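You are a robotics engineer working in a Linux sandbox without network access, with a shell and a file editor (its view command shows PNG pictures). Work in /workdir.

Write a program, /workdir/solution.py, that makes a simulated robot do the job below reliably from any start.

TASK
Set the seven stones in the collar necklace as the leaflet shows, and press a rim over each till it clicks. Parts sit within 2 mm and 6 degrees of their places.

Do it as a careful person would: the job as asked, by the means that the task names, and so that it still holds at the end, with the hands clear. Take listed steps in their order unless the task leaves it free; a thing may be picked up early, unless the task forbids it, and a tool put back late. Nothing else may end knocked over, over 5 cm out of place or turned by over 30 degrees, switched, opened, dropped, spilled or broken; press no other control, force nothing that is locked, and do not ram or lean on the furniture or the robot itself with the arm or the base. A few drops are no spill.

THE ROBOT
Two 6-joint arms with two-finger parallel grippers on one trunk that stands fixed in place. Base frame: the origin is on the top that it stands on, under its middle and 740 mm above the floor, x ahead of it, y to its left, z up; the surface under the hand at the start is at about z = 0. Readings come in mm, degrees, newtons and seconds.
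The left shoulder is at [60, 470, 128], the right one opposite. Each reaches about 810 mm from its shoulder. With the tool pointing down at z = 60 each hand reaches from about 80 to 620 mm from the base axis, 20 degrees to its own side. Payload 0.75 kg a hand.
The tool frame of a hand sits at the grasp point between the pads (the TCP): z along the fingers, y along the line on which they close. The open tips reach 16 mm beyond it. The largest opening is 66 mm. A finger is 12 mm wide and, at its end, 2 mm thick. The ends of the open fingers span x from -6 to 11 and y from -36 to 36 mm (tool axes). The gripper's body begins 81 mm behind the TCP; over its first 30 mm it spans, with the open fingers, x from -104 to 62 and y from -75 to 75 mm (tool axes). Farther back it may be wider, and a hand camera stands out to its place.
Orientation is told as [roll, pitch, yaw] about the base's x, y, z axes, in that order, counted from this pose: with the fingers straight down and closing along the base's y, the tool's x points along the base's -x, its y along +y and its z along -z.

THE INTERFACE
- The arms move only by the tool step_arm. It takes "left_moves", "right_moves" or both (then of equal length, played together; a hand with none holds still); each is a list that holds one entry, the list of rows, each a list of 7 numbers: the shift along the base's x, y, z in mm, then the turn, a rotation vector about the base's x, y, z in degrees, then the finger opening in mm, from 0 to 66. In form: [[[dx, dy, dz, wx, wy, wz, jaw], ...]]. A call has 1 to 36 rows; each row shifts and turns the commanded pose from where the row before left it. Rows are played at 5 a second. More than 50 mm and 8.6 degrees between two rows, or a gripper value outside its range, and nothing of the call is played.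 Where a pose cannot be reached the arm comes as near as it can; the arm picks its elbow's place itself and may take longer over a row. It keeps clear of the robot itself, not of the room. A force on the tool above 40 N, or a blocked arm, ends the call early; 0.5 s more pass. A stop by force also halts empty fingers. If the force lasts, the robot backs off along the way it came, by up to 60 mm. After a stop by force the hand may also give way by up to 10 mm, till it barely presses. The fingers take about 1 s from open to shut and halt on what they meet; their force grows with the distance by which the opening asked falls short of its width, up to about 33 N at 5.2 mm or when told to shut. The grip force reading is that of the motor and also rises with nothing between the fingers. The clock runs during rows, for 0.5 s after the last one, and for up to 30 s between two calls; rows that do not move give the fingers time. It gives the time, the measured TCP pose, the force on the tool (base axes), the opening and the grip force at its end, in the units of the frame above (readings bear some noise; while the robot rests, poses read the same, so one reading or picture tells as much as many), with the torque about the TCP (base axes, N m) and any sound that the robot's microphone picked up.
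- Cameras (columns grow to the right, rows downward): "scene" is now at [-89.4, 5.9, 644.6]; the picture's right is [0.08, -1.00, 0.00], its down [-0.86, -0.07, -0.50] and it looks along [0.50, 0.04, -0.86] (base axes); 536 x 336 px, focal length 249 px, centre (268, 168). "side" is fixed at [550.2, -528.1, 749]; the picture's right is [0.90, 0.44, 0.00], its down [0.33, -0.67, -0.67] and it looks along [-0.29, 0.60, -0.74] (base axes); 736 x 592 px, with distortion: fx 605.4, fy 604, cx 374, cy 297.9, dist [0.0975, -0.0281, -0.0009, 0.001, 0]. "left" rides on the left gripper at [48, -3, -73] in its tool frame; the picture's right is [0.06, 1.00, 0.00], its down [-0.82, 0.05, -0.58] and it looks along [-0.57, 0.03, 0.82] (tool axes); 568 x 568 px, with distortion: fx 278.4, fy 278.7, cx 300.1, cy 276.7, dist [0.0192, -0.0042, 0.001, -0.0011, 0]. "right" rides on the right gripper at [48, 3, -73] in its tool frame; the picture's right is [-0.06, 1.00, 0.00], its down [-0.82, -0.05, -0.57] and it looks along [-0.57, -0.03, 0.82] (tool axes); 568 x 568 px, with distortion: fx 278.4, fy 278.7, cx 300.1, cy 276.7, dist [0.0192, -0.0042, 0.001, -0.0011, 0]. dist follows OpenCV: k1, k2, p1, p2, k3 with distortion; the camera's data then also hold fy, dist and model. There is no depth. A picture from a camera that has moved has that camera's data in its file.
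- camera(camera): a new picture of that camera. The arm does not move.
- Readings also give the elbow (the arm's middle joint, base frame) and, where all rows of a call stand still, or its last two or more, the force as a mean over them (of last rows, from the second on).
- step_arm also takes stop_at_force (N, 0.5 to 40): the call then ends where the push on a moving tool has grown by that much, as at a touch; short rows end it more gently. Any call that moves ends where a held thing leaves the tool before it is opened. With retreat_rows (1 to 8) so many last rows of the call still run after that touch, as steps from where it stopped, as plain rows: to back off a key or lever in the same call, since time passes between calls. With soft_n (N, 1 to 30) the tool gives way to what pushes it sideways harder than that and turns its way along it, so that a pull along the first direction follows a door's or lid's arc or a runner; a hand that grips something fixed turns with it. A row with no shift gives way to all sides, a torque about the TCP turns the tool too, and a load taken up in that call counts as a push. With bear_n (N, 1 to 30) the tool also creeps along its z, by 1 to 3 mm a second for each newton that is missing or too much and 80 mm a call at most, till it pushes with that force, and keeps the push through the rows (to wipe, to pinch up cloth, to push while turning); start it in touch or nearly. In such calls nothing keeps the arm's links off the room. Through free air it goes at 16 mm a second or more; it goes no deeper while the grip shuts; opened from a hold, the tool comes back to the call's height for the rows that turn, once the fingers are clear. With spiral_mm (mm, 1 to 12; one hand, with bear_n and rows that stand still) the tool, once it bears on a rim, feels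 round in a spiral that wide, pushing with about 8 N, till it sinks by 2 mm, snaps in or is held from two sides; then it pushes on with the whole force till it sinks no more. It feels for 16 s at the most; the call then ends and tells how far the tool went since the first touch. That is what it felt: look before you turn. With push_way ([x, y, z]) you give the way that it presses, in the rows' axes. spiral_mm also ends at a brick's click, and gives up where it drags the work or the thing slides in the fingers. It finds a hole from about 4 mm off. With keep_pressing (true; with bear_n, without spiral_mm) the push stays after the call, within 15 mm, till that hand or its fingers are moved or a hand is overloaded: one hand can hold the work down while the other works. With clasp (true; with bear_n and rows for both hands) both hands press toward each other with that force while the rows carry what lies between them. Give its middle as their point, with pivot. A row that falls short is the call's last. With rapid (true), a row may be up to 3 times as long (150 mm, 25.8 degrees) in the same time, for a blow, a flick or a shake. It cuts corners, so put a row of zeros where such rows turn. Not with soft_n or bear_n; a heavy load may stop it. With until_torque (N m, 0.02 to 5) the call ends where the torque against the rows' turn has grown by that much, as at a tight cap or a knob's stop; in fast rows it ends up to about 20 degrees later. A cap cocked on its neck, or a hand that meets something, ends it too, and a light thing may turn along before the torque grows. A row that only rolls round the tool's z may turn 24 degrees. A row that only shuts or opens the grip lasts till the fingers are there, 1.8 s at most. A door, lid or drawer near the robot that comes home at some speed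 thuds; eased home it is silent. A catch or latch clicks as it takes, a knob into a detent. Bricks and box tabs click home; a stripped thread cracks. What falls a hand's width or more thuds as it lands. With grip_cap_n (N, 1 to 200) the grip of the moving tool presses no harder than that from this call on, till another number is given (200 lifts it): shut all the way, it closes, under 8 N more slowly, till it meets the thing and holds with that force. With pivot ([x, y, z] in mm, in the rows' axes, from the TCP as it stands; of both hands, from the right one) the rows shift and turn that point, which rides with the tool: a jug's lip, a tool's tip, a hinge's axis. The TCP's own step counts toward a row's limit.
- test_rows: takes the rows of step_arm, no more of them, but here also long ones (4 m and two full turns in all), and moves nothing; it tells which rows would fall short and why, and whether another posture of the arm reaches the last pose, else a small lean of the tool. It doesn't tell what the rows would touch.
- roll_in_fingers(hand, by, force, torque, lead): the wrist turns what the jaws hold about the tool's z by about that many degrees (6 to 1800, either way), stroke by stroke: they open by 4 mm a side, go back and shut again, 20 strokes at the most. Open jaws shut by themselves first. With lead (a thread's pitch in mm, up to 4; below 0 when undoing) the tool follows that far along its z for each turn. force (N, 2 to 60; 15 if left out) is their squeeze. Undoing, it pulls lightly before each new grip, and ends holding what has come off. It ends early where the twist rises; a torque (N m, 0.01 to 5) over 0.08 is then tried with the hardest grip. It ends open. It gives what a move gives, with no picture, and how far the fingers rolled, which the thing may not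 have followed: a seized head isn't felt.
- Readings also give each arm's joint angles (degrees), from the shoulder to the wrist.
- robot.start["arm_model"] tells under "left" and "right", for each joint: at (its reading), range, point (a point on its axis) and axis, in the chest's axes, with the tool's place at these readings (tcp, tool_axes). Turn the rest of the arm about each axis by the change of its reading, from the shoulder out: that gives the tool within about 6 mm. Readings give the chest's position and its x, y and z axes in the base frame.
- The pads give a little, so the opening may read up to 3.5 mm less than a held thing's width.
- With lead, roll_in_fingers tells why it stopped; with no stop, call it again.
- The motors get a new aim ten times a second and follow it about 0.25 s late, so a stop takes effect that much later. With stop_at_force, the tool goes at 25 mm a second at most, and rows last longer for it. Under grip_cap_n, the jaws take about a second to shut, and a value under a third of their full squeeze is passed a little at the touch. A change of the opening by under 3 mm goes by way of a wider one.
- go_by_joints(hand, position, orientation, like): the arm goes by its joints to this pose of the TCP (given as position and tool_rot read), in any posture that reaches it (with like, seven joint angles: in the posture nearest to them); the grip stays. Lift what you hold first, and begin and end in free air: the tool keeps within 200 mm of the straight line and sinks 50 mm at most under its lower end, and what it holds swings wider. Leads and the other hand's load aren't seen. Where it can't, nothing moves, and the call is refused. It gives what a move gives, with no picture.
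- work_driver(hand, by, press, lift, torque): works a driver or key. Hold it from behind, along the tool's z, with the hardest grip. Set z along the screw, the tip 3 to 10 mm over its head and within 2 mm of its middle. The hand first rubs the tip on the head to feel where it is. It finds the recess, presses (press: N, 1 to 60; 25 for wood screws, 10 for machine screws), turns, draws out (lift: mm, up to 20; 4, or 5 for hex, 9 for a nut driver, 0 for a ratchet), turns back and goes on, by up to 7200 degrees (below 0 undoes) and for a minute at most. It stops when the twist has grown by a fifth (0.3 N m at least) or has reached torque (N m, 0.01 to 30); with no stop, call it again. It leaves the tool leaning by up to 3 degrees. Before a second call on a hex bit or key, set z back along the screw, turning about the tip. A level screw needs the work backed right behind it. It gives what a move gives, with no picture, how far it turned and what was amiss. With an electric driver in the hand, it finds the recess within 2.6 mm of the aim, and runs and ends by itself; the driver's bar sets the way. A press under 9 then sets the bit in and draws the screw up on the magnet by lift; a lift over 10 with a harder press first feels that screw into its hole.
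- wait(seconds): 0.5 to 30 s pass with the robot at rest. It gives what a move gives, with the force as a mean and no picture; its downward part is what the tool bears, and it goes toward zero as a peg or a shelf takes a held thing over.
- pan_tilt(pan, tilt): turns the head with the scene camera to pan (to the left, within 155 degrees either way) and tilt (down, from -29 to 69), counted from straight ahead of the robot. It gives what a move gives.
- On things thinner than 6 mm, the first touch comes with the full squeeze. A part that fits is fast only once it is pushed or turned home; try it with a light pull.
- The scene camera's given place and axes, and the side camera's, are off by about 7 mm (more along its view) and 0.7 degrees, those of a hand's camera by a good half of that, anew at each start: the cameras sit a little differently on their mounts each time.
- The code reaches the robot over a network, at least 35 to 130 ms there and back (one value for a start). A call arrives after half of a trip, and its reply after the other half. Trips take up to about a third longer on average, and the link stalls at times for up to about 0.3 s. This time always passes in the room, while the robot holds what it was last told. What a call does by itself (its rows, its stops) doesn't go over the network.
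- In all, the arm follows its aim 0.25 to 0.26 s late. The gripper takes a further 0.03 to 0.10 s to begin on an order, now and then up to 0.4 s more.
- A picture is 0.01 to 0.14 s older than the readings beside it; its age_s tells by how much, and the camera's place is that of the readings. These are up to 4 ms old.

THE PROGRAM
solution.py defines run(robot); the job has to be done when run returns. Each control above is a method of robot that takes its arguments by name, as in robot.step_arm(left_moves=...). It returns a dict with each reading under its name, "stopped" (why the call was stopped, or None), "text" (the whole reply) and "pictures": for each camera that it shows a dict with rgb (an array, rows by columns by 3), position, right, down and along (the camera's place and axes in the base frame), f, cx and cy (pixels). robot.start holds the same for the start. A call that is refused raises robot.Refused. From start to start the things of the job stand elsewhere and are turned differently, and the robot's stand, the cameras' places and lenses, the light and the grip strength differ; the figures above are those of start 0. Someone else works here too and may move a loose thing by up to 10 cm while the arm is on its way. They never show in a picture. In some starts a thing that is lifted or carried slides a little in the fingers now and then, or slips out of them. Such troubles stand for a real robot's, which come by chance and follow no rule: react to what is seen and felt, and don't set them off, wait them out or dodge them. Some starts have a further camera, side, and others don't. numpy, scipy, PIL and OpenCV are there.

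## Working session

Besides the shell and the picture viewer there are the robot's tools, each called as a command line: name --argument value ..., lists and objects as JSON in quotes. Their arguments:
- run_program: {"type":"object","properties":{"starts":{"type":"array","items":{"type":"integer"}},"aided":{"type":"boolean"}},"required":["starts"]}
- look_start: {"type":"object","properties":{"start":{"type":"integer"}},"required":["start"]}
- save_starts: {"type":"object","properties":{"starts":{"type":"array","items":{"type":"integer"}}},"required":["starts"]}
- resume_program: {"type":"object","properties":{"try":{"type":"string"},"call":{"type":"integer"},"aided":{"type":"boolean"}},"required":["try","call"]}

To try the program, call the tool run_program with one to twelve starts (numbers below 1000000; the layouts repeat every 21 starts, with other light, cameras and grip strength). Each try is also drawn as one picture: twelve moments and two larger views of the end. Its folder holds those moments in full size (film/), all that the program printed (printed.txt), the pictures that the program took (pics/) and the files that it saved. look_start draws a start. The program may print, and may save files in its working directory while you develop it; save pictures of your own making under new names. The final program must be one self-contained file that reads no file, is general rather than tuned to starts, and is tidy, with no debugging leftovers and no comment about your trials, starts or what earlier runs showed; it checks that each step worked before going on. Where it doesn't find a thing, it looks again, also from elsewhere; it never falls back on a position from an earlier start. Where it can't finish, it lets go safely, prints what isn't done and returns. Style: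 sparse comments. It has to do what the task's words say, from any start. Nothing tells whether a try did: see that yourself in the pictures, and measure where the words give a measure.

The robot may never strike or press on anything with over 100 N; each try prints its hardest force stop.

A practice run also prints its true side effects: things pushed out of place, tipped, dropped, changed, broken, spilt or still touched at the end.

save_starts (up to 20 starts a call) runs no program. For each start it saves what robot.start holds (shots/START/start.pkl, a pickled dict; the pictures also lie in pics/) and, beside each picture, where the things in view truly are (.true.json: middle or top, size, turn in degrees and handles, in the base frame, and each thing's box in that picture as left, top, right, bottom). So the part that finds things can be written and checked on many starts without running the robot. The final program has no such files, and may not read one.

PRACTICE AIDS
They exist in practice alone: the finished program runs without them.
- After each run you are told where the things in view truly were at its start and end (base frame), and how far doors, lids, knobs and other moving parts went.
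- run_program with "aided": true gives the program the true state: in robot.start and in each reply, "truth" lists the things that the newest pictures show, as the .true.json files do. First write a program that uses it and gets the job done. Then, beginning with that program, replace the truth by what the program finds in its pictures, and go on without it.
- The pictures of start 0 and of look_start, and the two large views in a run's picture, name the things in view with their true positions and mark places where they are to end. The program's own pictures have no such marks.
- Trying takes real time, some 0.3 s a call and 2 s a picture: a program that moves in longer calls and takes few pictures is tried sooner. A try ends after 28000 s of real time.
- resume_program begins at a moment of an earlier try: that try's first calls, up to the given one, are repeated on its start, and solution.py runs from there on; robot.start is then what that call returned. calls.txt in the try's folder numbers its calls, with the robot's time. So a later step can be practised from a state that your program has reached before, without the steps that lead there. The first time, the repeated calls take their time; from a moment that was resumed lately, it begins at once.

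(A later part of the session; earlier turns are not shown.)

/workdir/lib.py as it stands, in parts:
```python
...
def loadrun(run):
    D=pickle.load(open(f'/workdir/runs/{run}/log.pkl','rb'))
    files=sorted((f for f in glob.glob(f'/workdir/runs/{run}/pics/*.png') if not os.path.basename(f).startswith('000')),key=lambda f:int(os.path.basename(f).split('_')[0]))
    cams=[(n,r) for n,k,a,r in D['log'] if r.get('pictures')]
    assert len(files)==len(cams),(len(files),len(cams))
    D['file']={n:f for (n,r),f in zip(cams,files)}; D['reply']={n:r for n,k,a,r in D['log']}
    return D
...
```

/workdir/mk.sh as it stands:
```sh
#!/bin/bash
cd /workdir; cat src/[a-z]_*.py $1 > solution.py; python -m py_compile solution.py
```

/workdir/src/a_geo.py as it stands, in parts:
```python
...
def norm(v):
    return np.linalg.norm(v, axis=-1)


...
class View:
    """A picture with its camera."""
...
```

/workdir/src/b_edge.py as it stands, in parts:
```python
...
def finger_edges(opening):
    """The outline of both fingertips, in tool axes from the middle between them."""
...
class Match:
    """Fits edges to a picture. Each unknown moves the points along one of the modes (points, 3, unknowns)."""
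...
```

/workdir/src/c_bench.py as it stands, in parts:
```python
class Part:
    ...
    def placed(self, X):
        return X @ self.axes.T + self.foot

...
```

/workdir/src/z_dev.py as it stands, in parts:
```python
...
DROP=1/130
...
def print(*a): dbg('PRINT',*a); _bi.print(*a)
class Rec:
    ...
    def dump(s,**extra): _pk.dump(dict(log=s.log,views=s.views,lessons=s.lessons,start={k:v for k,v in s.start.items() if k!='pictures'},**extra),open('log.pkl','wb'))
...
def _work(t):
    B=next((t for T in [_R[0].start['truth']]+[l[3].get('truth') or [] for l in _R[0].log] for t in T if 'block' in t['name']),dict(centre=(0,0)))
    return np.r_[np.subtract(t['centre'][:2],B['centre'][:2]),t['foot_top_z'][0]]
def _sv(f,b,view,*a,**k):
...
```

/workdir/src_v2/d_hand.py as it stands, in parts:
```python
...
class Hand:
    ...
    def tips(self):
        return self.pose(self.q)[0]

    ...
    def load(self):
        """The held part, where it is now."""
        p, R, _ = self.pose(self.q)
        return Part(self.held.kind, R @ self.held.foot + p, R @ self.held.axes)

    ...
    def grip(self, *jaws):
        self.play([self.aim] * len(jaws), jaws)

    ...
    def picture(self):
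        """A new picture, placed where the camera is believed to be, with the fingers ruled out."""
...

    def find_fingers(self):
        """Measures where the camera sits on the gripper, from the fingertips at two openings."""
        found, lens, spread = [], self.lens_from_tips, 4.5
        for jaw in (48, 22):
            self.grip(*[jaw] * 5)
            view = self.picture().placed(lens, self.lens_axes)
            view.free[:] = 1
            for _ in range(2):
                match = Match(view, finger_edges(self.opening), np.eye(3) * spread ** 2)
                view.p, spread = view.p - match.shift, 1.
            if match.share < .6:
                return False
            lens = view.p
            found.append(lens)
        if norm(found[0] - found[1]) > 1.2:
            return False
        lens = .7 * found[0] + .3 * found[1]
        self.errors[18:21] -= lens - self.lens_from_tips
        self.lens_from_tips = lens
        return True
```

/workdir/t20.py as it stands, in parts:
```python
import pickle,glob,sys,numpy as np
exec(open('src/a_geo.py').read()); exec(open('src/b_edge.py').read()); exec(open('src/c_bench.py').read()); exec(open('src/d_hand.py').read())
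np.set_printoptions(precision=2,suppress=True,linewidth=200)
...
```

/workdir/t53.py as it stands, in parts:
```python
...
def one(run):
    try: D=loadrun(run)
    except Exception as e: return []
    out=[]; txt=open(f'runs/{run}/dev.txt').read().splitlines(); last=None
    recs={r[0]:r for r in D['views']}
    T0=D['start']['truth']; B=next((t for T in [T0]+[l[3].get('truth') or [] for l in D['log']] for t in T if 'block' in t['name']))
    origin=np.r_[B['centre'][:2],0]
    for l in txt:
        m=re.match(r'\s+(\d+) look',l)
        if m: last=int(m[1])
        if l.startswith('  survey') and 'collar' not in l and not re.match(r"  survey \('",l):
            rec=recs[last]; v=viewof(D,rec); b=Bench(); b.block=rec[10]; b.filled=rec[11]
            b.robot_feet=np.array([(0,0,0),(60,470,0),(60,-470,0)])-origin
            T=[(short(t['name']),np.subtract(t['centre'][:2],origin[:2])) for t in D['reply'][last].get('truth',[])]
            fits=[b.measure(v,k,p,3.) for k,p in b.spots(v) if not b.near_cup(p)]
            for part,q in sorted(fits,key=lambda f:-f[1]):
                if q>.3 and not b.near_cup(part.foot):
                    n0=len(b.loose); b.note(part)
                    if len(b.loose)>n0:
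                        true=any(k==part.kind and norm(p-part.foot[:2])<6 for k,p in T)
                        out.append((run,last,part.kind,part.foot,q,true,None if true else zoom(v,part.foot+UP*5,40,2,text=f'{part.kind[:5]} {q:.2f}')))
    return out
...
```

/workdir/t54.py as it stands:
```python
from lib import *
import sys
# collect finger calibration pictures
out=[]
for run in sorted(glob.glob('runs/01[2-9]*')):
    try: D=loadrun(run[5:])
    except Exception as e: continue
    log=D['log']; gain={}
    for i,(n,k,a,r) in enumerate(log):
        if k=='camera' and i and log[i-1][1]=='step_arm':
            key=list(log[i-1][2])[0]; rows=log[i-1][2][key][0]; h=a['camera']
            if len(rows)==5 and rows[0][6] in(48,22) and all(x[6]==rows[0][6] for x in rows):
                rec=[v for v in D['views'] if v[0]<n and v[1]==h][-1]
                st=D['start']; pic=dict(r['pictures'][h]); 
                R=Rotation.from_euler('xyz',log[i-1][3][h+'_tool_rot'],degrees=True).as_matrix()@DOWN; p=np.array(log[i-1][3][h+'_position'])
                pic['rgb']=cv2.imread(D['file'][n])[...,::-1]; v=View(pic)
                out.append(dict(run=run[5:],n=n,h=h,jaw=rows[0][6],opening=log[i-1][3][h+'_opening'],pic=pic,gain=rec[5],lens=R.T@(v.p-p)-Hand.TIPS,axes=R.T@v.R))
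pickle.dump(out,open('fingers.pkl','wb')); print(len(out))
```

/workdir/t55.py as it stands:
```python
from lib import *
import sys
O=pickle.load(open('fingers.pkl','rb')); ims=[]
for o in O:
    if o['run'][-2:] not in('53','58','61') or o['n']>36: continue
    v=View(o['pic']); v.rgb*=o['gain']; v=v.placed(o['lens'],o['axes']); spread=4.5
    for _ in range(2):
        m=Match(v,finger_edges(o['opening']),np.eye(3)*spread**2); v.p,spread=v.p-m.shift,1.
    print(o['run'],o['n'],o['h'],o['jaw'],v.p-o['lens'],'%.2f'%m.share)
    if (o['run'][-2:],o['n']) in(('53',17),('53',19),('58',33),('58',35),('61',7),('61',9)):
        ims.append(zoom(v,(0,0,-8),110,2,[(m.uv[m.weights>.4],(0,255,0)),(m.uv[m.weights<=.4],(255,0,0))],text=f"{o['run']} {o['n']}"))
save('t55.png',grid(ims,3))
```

```bash
cd /workdir; sed -i "s/st=D\['start'\]; //; s/01\[2-9\]/01[3-9]/" t54.py; python3 t54.py; python3 t55.py
```

```text
216
016_start53 7 right 48.0 [-0.2  -0.65 -2.71] 0.99
016_start53 9 right 22.0 [ 0.03 -0.75 -3.3 ] 1.00
016_start53 17 left 48.0 [ 1.24 -2.16 -2.98] 0.65
016_start53 19 left 22.0 [  5.52  -0.17 -13.05] 1.00
016_start53 25 left 48.0 [ 1.11  2.34 -4.12] 0.64
016_start53 27 left 22.0 [  5.08   0.22 -12.78] 0.99
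016_start53 33 left 48.0 [ 0.96 -1.45 -3.07] 0.64
016_start53 35 left 22.0 [  5.14   0.49 -12.87] 1.00
016_start58 7 right 48.0 [ 2.57  2.97 -6.66] 0.97
016_start58 9 right 22.0 [ 2.07  2.92 -5.4 ] 1.00
016_start58 15 right 48.0 [ 2.69  3.04 -6.98] 0.99
016_start58 17 right 22.0 [ 2.05  3.03 -5.31] 1.00
016_start58 23 right 48.0 [ 2.64  2.87 -6.17] 0.99
016_start58 25 right 22.0 [ 2.68  2.78 -6.08] 1.00
016_start58 33 left 48.0 [-0.74  2.13 -8.34] 1.00
016_start58 35 left 22.0 [-1.6   2.11 -6.87] 0.93
016_start61 7 right 48.0 [ 0.52 -2.33 -2.02] 0.97
016_start61 9 right 22.0 [-0.14 -2.15 -0.28] 1.00
016_start61 15 right 48.0 [ 0.84 -2.16 -1.99] 1.00
016_start61 17 right 22.0 [ 0.18 -2.11 -0.28] 0.99
016_start61 23 right 48.0 [ 0.74 -2.5  -1.85] 1.00
016_start61 25 right 22.0 [ 0.07 -2.49 -0.1 ] 1.00
016_start61 31 right 48.0 [ 0.59 -2.59 -1.79] 1.00
016_start61 33 right 22.0 [ 0.05 -2.47 -0.26] 0.99
```

View /workdir/pics/t55.png

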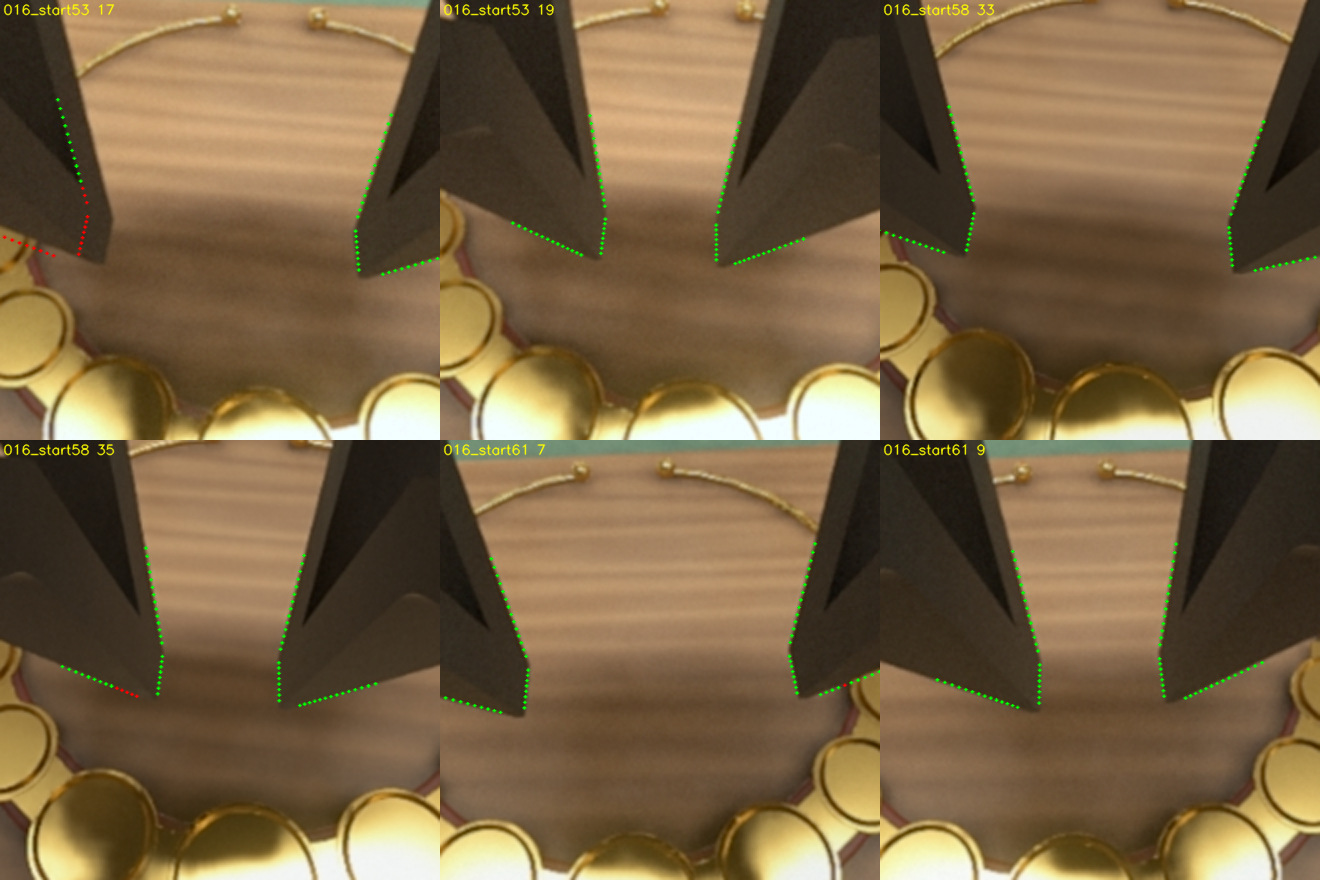

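```bash
cd /workdir; cat > t56.py <<'E'
from lib import *
O=pickle.load(open('fingers.pkl','rb')); res={}
for o in O:
    v=View(o['pic']); v.rgb*=o['gain']; v=v.placed(o['lens'],o['axes']); best=(0,)
    for dz in (0,-9,9):
        v.p=o['lens']+dz*np.array([-.5,0,.86])
        for spread in (4.,1.5,.7):
            m=Match(v,finger_edges(o['opening']),np.eye(3)*spread**2); v.p=v.p-m.shift
        best=max(best,(m.weights.mean(),m.share,tuple(v.p-o['lens'])))
        if m.share>.9: break
    res.setdefault((o['run'],o['h']),[]).append((o['jaw'],o['opening']-o['jaw'],best[1],*best[2]))
pickle.dump(res,open('t56.pkl','wb'))
rows=[]
for k,r in res.items():
    r=np.array(r)
    if len(r)%2 or 1:
        a,b=r[r[:,0]==48],r[r[:,0]==22]
        if len(b): rows.append((*a[0,3:],*(a[0,3:]-b[0,3:]),a[0,1],b[0,1],a[0,2],b[0,2]))
    if len(r)>2: print(k,'\n',r[:,[0,1,5]].T)
A=np.array(rows); print(len(A)); print('mean',A.mean(0)); print('sd  ',A.std(0)); print('min ',A.min(0)); print('max ',A.max(0))
X=np.c_[A[:,6],A[:,7],np.ones(len(A))]; c=np.linalg.lstsq(X,A[:,5],rcond=None)[0]; print(c,(A[:,5]-X@c).std())
print(np.corrcoef(A[:,:8].T)[5])
E
python3 t56.py
```

```text
('013_start24', 'right') 
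 [[48.   22.   48.   22.  ]
 [ 0.1  -0.2   0.5   0.6 ]
 [ 3.76  4.97  3.58  3.14]]
('016_start53', 'left') 
 [[ 48.    22.    48.    22.    48.    22.    48.    22.  ]
 [  0.     0.1   -0.3   -0.2    0.     0.1    0.    -0.2 ]
 [-13.06 -13.14 -12.93 -12.86 -13.11 -12.95 -13.44 -11.95]]
('016_start58', 'right') 
 [[48.   22.   48.   22.   48.   22.  ]
 [ 0.1  -0.2   0.1  -0.2  -0.6  -0.5 ]
 [-6.66 -5.43 -6.98 -5.34 -6.17 -6.11]]
('016_start58', 'left') 
 [[48.   22.   48.   22.   48.   22.   48.   22.  ]
 [ 0.1  -0.2   0.1  -0.2   0.1  -0.2   0.1  -0.2 ]
 [-8.34 -6.9  -8.13 -6.85 -8.66 -6.96 -8.47 -7.06]]
('016_start60', 'right') 
 [[48.   22.   48.   22.  ]
 [ 0.1  -0.2  -0.3  -0.2 ]
 [ 2.46  3.62  2.86  3.14]]
('016_start60', 'left') 
 [[48.   22.   48.   22.  ]
 [ 0.1  -0.2  -0.6  -0.5 ]
 [-8.95 -7.24 -8.13 -7.89]]
('016_start61', 'right') 
 [[48.   22.   48.   22.   48.   22.   48.   22.  ]
 [ 0.1  -0.2   0.1  -0.2   0.1  -0.2   0.1  -0.2 ]
 [-2.02 -0.28 -1.99 -0.28 -1.85 -0.11 -1.79 -0.26]]
94
mean [ 0.95  0.43 -1.77 -0.04 -0.01  0.02  0.    0.04  0.99  1.  ]
sd   [3.61 2.7  4.53 0.24 0.12 0.53 0.08 0.08 0.01 0.01]
min  [ -6.35  -7.43 -13.06  -0.54  -0.37  -1.74  -0.1   -0.2    0.94   0.93]
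max  [10.82  6.21  8.38  0.85  0.29  0.99  0.1   0.1   1.    1.  ]
[-2.08  4.92 -0.15] 0.19163193420184338
[-0.12 -0.05 -0.   -0.81  0.15  1.   -0.58  0.89]
```

```bash
cd /workdir; python3 - <<'E'
def sub(f,a,b):
    s=open(f).read(); assert s.count(a)==1,(f,a,s.count(a)); open(f,'w').write(s.replace(a,b))
f='src/d_hand.py'
s=open(f).read(); i=s.index("    def find_fingers")
s=s[:i]+'''    def find_fingers(self):
        """Measures where the camera sits on the gripper, from the fingertips at two openings."""
        found = []
        for jaw in (48, 22):
            self.grip(*[jaw] * 5)
            view, fits = self.picture(), []
            view.free[:] = 1
            edges = finger_edges(np.clip(jaw, self.opening - .2, self.opening + .2))
            for depth in (0, -8, 8, -16, 16):
                lens = self.lens_from_tips + depth * self.lens_axes[:, 2]
                for spread in (4., 1.5, .7):
                    match = Match(view.placed(lens, self.lens_axes), edges, np.eye(3) * spread ** 2)
                    lens = lens - match.shift
                fits.append((match.share, lens))
            share, lens = max(fits, key=lambda fit: fit[0])
            if share < .75:
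                return False
            found.append(lens)
        if norm(found[0] - found[1]) > 2:
            return False
        lens = .75 * found[0] + .25 * found[1]
        self.errors[18:21] -= lens - self.lens_from_tips
        self.lens_from_tips = lens
        return True
'''
open(f,'w').write(s)
E
cat > t57.py <<'E'
from lib import *
import re,sys
for run in sorted(glob.glob('runs/016*')):
    D=pickle.load(open(run+'/log.pkl','rb')); L=open(run+'/dev.txt').read().splitlines()
    B=next(t for T in [D['start']['truth']]+[l[3].get('truth') or [] for l in D['log']] for t in T if 'block' in t['name'])
    for l in L:
        m=re.match(r'(\d+) INJECTED DROP (.*?) tips \[(.*?)\] op (\S+)',l)
        if not m: continue
        n=int(m[1]); tips=np.array(m[3].split(),float)
        after=[r['truth'] for k,_,_,r in D['log'] if n<k<n+8 and r.get('truth')]
        c=[t for T in after for t in T if t['name'].replace(' bezel','').startswith(m[2])]
        W=lambda t:np.r_[np.subtract(t['centre'][:2],B['centre'][:2]),t['foot_top_z'][0]]
        c=[t for t in c if t['tilt']>3 or all(norm(W(t)[:2]-q)>3 for q in [(-35,-275),(-35,-229),(-35,-183),(-35,-137),(55,-144),(55,-268)])]
        t=min(c,key=lambda t:norm(W(t)[:2]-tips[:2])) if c else None
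        print(run[9:],n,m[2],tips.round(),'->',*( (W(t),'tilt',t['tilt']) if t else ('?',)))
E
python3 t57.py
```

```text
start54 83 moonstone [-38. 117.  66.] -> [-85. 150.   8.] tilt 0
start54 176 medium rim [ -3. -28.  47.] -> [ -3. -29.  32.] tilt 0
start55 45 carnelian [-66.  37.  60.] -> [-59.  43.  41.] tilt 0
start55 127 moonstone [-45. -44.  68.] -> [-8. 56. 28.] tilt 159
start55 168 lapis [ -5. -27.  45.] -> [ 12. -28.  32.] tilt 180
start55 672 small rim [-12. -14.  62.] -> [ -6. -28.  32.] tilt 0
start55 826 small rim [-49. -64.  54.] -> [-42. -56.  40.] tilt 8
start55 1141 small rim [ -1. -23.  39.] -> [ -1. -22.  32.] tilt 0
start56 36 turquoise [-8. 30. 68.] -> [-16. 155.   4.] tilt 168
start56 50 turquoise [-73.   1.  60.] -> [-71.   4.  38.] tilt 180
start56 158 moonstone [-18.  21.  62.] -> [-17.  17.  32.] tilt 0
start56 169 moonstone [-37.  46.  64.] -> [-22.  26.  32.] tilt 0
start57 107 lapis [-23.  78.  66.] -> [ 12. 137.   8.] tilt 180
start57 229 small rim [-37. -92.  63.] -> [ -36. -136.   16.] tilt 180
start57 239 small rim [ -36. -127.   64.] -> [ -36. -136.   16.] tilt 180
start57 694 small rim [ -34. -222.   66.] -> [-48.  62.  38.] tilt 0
start57 994 small rim [-79.   2.  64.] -> [-130.  -23.    0.] tilt 180
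start57 1226 small rim [-130.  -62.   62.] -> [-139.  -76.    0.] tilt 180
start57 1275 small rim [-46.  49.  64.] -> [-47.  61.  38.] tilt 0
start59 157 large rim [-74.  -2.  60.] -> [-61.  -5.  32.] tilt 31
start60 111 moonstone [-43.  67.  66.] -> [-47.  62.  38.] tilt 0
start63 204 small rim [-45.  44.  66.] -> [-26. -26.  32.] tilt 180
start63 254 small rim [-48.  62.  58.] -> [-51.  64.  36.] tilt 156
start63 333 small rim [-47.  64.  58.] -> [-47.  63.  41.] tilt 180
start63 390 small rim [-142.   18.   66.] -> [-142.   18.    0.] tilt 180
start63 416 small rim [-100.   38.   82.] -> [-118.   69.    0.] tilt 0
start63 464 small rim [ -72. -145.   66.] -> [ -74. -201.    8.] tilt 180
start63 486 small rim [-22.  79.  65.] -> [-33.  75.  44.] tilt 170
start63 602 small rim [-140.   19.   67.] -> [-132.   24.    0.] tilt 180
start63 613 small rim [-38.  72.  66.] -> [-47.  63.  38.] tilt 0
start63 689 small rim [-143.   19.   67.] -> [-136.   20.    0.] tilt 180
start64 125 lapis [-20.   2.  46.] -> [-15.   2.  32.] tilt 0
start64 170 medium rim [ -5. -53.  66.] -> [  12. -126.    8.] tilt 180
start64 181 medium rim [-66.  36.  68.] -> [-39. -17.  32.] tilt 180
start64 356 medium rim [-21.  -0.  60.] -> [-39.  13.  32.] tilt 180
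start64 391 medium rim [-36.  11.  65.] -> [-23.  -1.  32.] tilt 180
start66 74 carnelian [-143.  -78.   67.] -> [-122.  -49.    0.] tilt 0
start66 225 medium rim [-67.  33.  66.] -> [-113.   36.   -1.] tilt 158
start66 297 medium rim [-107.  -26.   65.] -> [-125.  -51.    0.] tilt 180
start66 332 medium rim [-96.  -9.  66.] -> [-118.  -37.   -1.] tilt 163
```

```bash
cd /workdir; grep -l "left the tool" runs/*/dev.txt runs/*/printed.txt 2>/dev/null; grep -B8 -A14 "left the tool" runs/012_start4/dev.txt 2>/dev/null | cut -c1-220 | head -60; grep -A12 "slipped" runs/015_start44/dev.txt | grep -a "truth\|hold"| cut -c1-200;  grep -B6 -A12 "slipped" runs/016_start57/dev.txt | cut -c1-200
```

```text
runs/013_start15/dev.txt
runs/013_start25/dev.txt
runs/014_start39/dev.txt
runs/015_start44/dev.txt
runs/016_start57/dev.txt
runs/016_start59/dev.txt
runs/012_start4/printed.txt
runs/013_start15/printed.txt
runs/013_start25/printed.txt
runs/014_start39/printed.txt
runs/016_start59/printed.txt
  truth unknown []
PRINT the small rim has shifted in the fingers
251 t=551 RECOVER left 1 
    252 move l go d=41.4 miss [-0.86  0.32 -0.26] F [2.6, -2.8, 1.6] reach 367 
  253 look l  tips [-49.43  61.51  99.87] yaw -137 lean [0.15 0.06] corr [ 0.21 -0.18  0.26] 98 0.76 blk [ 0.08 -0.55  0.05] op 24.7
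253 t=553 PUT_DOWN left 
   TEXT 254 stopped in row 9 (left hand): the held thing left the tool; the commanded pose is now the measured one
PRINT the small rim slipped out of the fingers
254 t=556 RECOVER left 1 
  release at None tips [-63.25  39.89  88.83]
    256 move l go d=11.7 miss [ 0.39  0.58 10.55] F [0.4, -3.1, -0.4] reach 379 
    257 move l go d=29.5 miss [1.58 1.01 3.58] F [-2.6, 7.1, -4.1] reach 379 
  258 look l  tips [-60.71  42.21 143.69] yaw -117 lean [ 0.43 -0.44] corr [ 0.09 -0.07  0.39] 271 0.70 blk [-0.08 -0.24  0.08] op 65.8
  survey () [1, 1, 2, 2, 2, 1, 1] [('small ', -35, -183, 16, 0), ('small ', -35, -229, 16, 0), ('small ', -35, -275, 16, 0), ('lapis', -12, 132, 8, 0)]
  truth unknown [('lapis ', -20, 80, 38, 180), ('small ', -40, 593, 0, 180)]
    259 move l go d=245.0 miss [ 0.11 -0.41  3.35] F [-2.4, 1.6, -3.1] reach 188 
    260 move r go d=93.2 miss [ 0.9  -0.17 -1.75] F [-0.3, -1.1, -2.9] reach 395 
  261 look r  tips [ -69.24 -199.25  133.89] yaw 0 lean [-0.1  -0.18] corr [-0.52  0.45  0.56] 351 0.87 blk [-0.13 -0.42  0.06] op 66.0
  survey () [1, 1, 2, 2, 2, 1, 1] [('small ', -35, -183, 16, 0), ('small ', -36, -229, 16, 0), ('small ', -35, -275, 16, 0), ('lapis', -12, 132, 8, 0)]
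  truth unknown [('lapis ', -20, 80, 38, 180), ('small ', -40, 593, 0, 180)]
```

```bash
cd /workdir; grep -B8 -A12 "left the tool" runs/012_start4/printed.txt | cut -c1-200 | head -40; echo; grep -B9 -A10 "TEXT.*left the tool" runs/014_start39/dev.txt | cut -c1-200; echo; grep -B8 -A2 "has shifted" runs/016_start57/dev.txt | cut -c1-200; grep -A12 "slipped" runs/015_start44/dev.txt | tail -5 | cut -c1-260
```

```text
    213 move r d=22.6 miss [0.77 0.53 0.4 ] F [6.5, 8.6, 1.1] 
    214 move r d=1.7 miss [-0.84 -0.24 -0.19] F [-2.9, -2.4, -2.5] 
  hold small rim [ -35.08 -136.96   16.2 ] tilt 0 offset [0.08 0.54 3.  ] op 24.8
215 t=426 INSERT right 1 [-47.36  62.43  37.3 ]
    216 move r d=203.7 miss [0.92 1.78 7.05] F [-9.6, -21.7, -4.8] 
  217 look r  tips [-46.46  63.75  65.51] yaw 43 lean [0.34 0.54] corr [-0.04 -0.09  0.03] 221 0.91 blk [-0.1   0.19  0.06] op 24.8
  fit check_load small rim shift [-1.13 -0.99  0.  ] share 0.70 truth-model [ 0.5   0.27 -3.51] tilt 1
217 t=431 PUT_DOWN right 
   TEXT 218 stopped in row 9 (right hand): the held thing left the tool; the commanded pose is now the measured one
the right arm was stopped: stopped in row 9 (right hand): the held thing left the tool; the commanded pose is now the measured one
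218 t=433 RECOVER right small rim 
  release at None tips [-8.3  29.73 62.82]
    220 move r d=66.0 miss [ 0.03  2.94 14.62] F [-5.8, -11.9, -3.6] 
  221 look r  tips [ -9.23  34.91 144.76] yaw 83 lean [0.98 1.58] corr [-0.06  0.2   0.1 ] 337 0.75 blk [-0.04  0.2   0.06] op 65.6
  survey [('small ', -9, 35, 32, 0), ('small ', -36, -229, 16, 0), ('small ', -35, -275, 16, 0), ('small ', -35, -183, 16, 0)]
221 t=438 PICK left small rim [-9.21 35.46 32.5 ] 
    222 move r d=327.0 miss [-1.88 -0.24  2.44] F [4.3, 2.9, 3.0] 
    223 move l d=283.2 miss [-1.51  2.13 -4.25] F [-4.8, 9.5, -4.8] 
  224 look l  tips [-10.75  37.52  55.14] yaw -90 lean [-0.14  0.42] corr [ 0.03 -0.44 -0.22] 212 0.63 blk [-0.04  0.23  0.05] op 35.0
    225 move l d=18.8 miss [-0.44 -0.7  -3.34] F [8.8, -16.1, 1.1] 
    226 move l d=2.5 miss [-0.57  0.22  0.21] F [6.2, -11.9, 1.3] 
  hold small rim [-9.45 35.87 32.5 ] tilt 0 offset [-0.    0.34  3.18] op 24.8

  236 look l  tips [-74.65  -0.56 137.74] yaw -60 lean [ 0.05 -0.11] corr [-0.12 -0.07 -0.07] 417 0.76 blk [0.74 0.83 0.06] op 65.6
  survey {} [('medium', 51, -139, 16, 0), ('large ', 51, -200, 16, 0), ('small ', -37, -223, 16, 0), ('small ', -37, -178, 16, 0), ('medium', 51, -260, 16, 0), ('small ', -37, -268, 16, 0), ('small ',
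  truth unknown [('large ', 55, -206, 16, 0), ('medium', 55, -144, 16, 0), ('medium', 55, -268, 16, 0), ('small ', -35, -275, 16, 0), ('small ', -35, -229, 16, 0), ('small ', -35, -183, 16, 0)]
236 t=525 PICK left large rim [-73.9    1.92  40.52] 
    237 move l go d=71.4 miss [-0.43  0.15  0.42] F [-0.4, 2.8, -0.7] reach 459 
  238 look l  tips [-74.37   2.24  66.61] yaw -60 lean [ 0.06 -0.14] corr [ 0.05 -0.05 -0.08] 313 0.72 blk [0.74 0.9  0.08] op 44.6
    239 move l go d=23.4 miss [-0.5  -0.32  1.18] F [-0.9, 3.9, -1.0] reach 459 
    240 move l nudge d=2.3 miss [-0.4  -1.46 -0.13] F [0.6, -1.6, -1.4] reach 459 
    241 move l nudge d=1.5 miss [-0.35 -0.26  0.42] F [-1.2, 0.9, -2.4] reach 459 
   TEXT 242 stopped in row 6 (left hand): the held thing left the tool; the commanded pose is now the measured one
PRINT the left arm was stopped: stopped in row 6 (left hand): the held thing left the tool; the commanded pose is now the measured one
242 t=539 RECOVER left 3 
  release at None tips [-74.18   1.15  49.79]
    244 move l go d=50.1 miss [ 0.83 -3.98  8.89] F [1.5, -3.5, -2.5] reach 460 
    245 move l go d=31.1 miss [-0.16 -2.4   1.99] F [0.4, -2.0, 0.2] reach 464 
  246 look l  tips [-73.18  -5.75 142.02] yaw -60 lean [ 0.04 -0.11] corr [-0.03 -0.24 -0.25] 416 0.76 blk [0.73 0.78 0.07] op 65.9
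  survey {} [('medium', 51, -140, 16, 0), ('small ', -37, -268, 16, 0), ('medium', 54, -203, 16, 0), ('small ', -37, -223, 16, 0), ('small ', -37, -178, 16, 0), ('medium', 51, -261, 16, 0), ('small ',
  truth unknown [('medium', 55, -144, 16, 0), ('medium', 55, -268, 16, 0), ('small ', -35, -275, 16, 0), ('small ', -35, -229, 16, 0), ('small ', -35, -183, 16, 0)]
246 t=546 PICK left large rim [-73.96   1.7   40.36] 
    247 move l go d=76.2 miss [-0.41 -0.75  0.22] F [1.8, -5.3, -0.5] reach 459 

  245 look l  tips [ -37.04 -135.7    44.  ] yaw 60 lean [-0.21 -0.07] corr [-0.3  -0.03  0.12] 258 0.68 blk [-0.16 -0.22 -0.03] op 34.6
    246 move l go d=25.6 miss [1.77 0.14 0.6 ] F [1.6, -2.4, 0.0] reach 552 
    247 move l nudge d=2.1 miss [ 0.23 -0.09  0.57] F [4.4, -13.5, 1.7] reach 552 
  hold small rim [ -35.89 -135.68   16.2 ] tilt 0 offset [0.37 0.   2.49] op 24.7 truth-model [-0.11 -0.32 -0.2 ] tilt 178
248 t=540 INSERT left 1 [-47.32  62.19  37.3 ]
    250 move l go d=201.8 miss [-0.03  0.29 -1.42] F [1.4, -4.4, -0.2] reach 368 
  251 look l  tips [-48.45  61.86  58.59] yaw -137 lean [0.05 0.17] corr [ 0.17 -0.02 -0.02] 80 0.57 blk [-0.11 -0.2  -0.07] op 24.7
  fit check_load insert small rim shift [2.07 3.11 0.  ] share 0.47 truth-model [ 0.17 -0.13 -2.09] tilt 179
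PRINT the small rim has shifted in the fingers
251 t=551 RECOVER left 1 
    252 move l go d=41.4 miss [-0.86  0.32 -0.26] F [2.6, -2.8, 1.6] reach 367 
108 t=212 PICK right carnelian [-10.66  16.74  32.5 ] 
    109 move r go d=86.6 miss [ 0.86 -0.6  -0.95] F [-5.7, -8.0, -3.3] reach 547 
  110 look r  tips [-9.94 16.2  57.09] yaw 75 lean [ 0.01 -0.13] corr [-0.06  0.18 -0.03] 230 0.76 blk [-0.25 -0.39  0.05] op 34.1
    111 move r go d=22.4 miss [-0.5  -0.76 -1.69] F [-3.1, -5.5, -2.4] reach 546 
    112 move r nudge d=1.5 miss [0.66 0.81 0.22] F [-1.6, -4.9, -1.8] reach 546 
```

```bash
cd /workdir; sed -i 's/^DROP=.*/DROP=0/' src/z_dev.py; ./mk.sh; python3 -c "import solution"; rm -f dev.txt; df -h /workdir | tail -1; du -sh runs
```

```text
/dev/vda        252G  5.3G   76G   7% /
3.2G	runs
```

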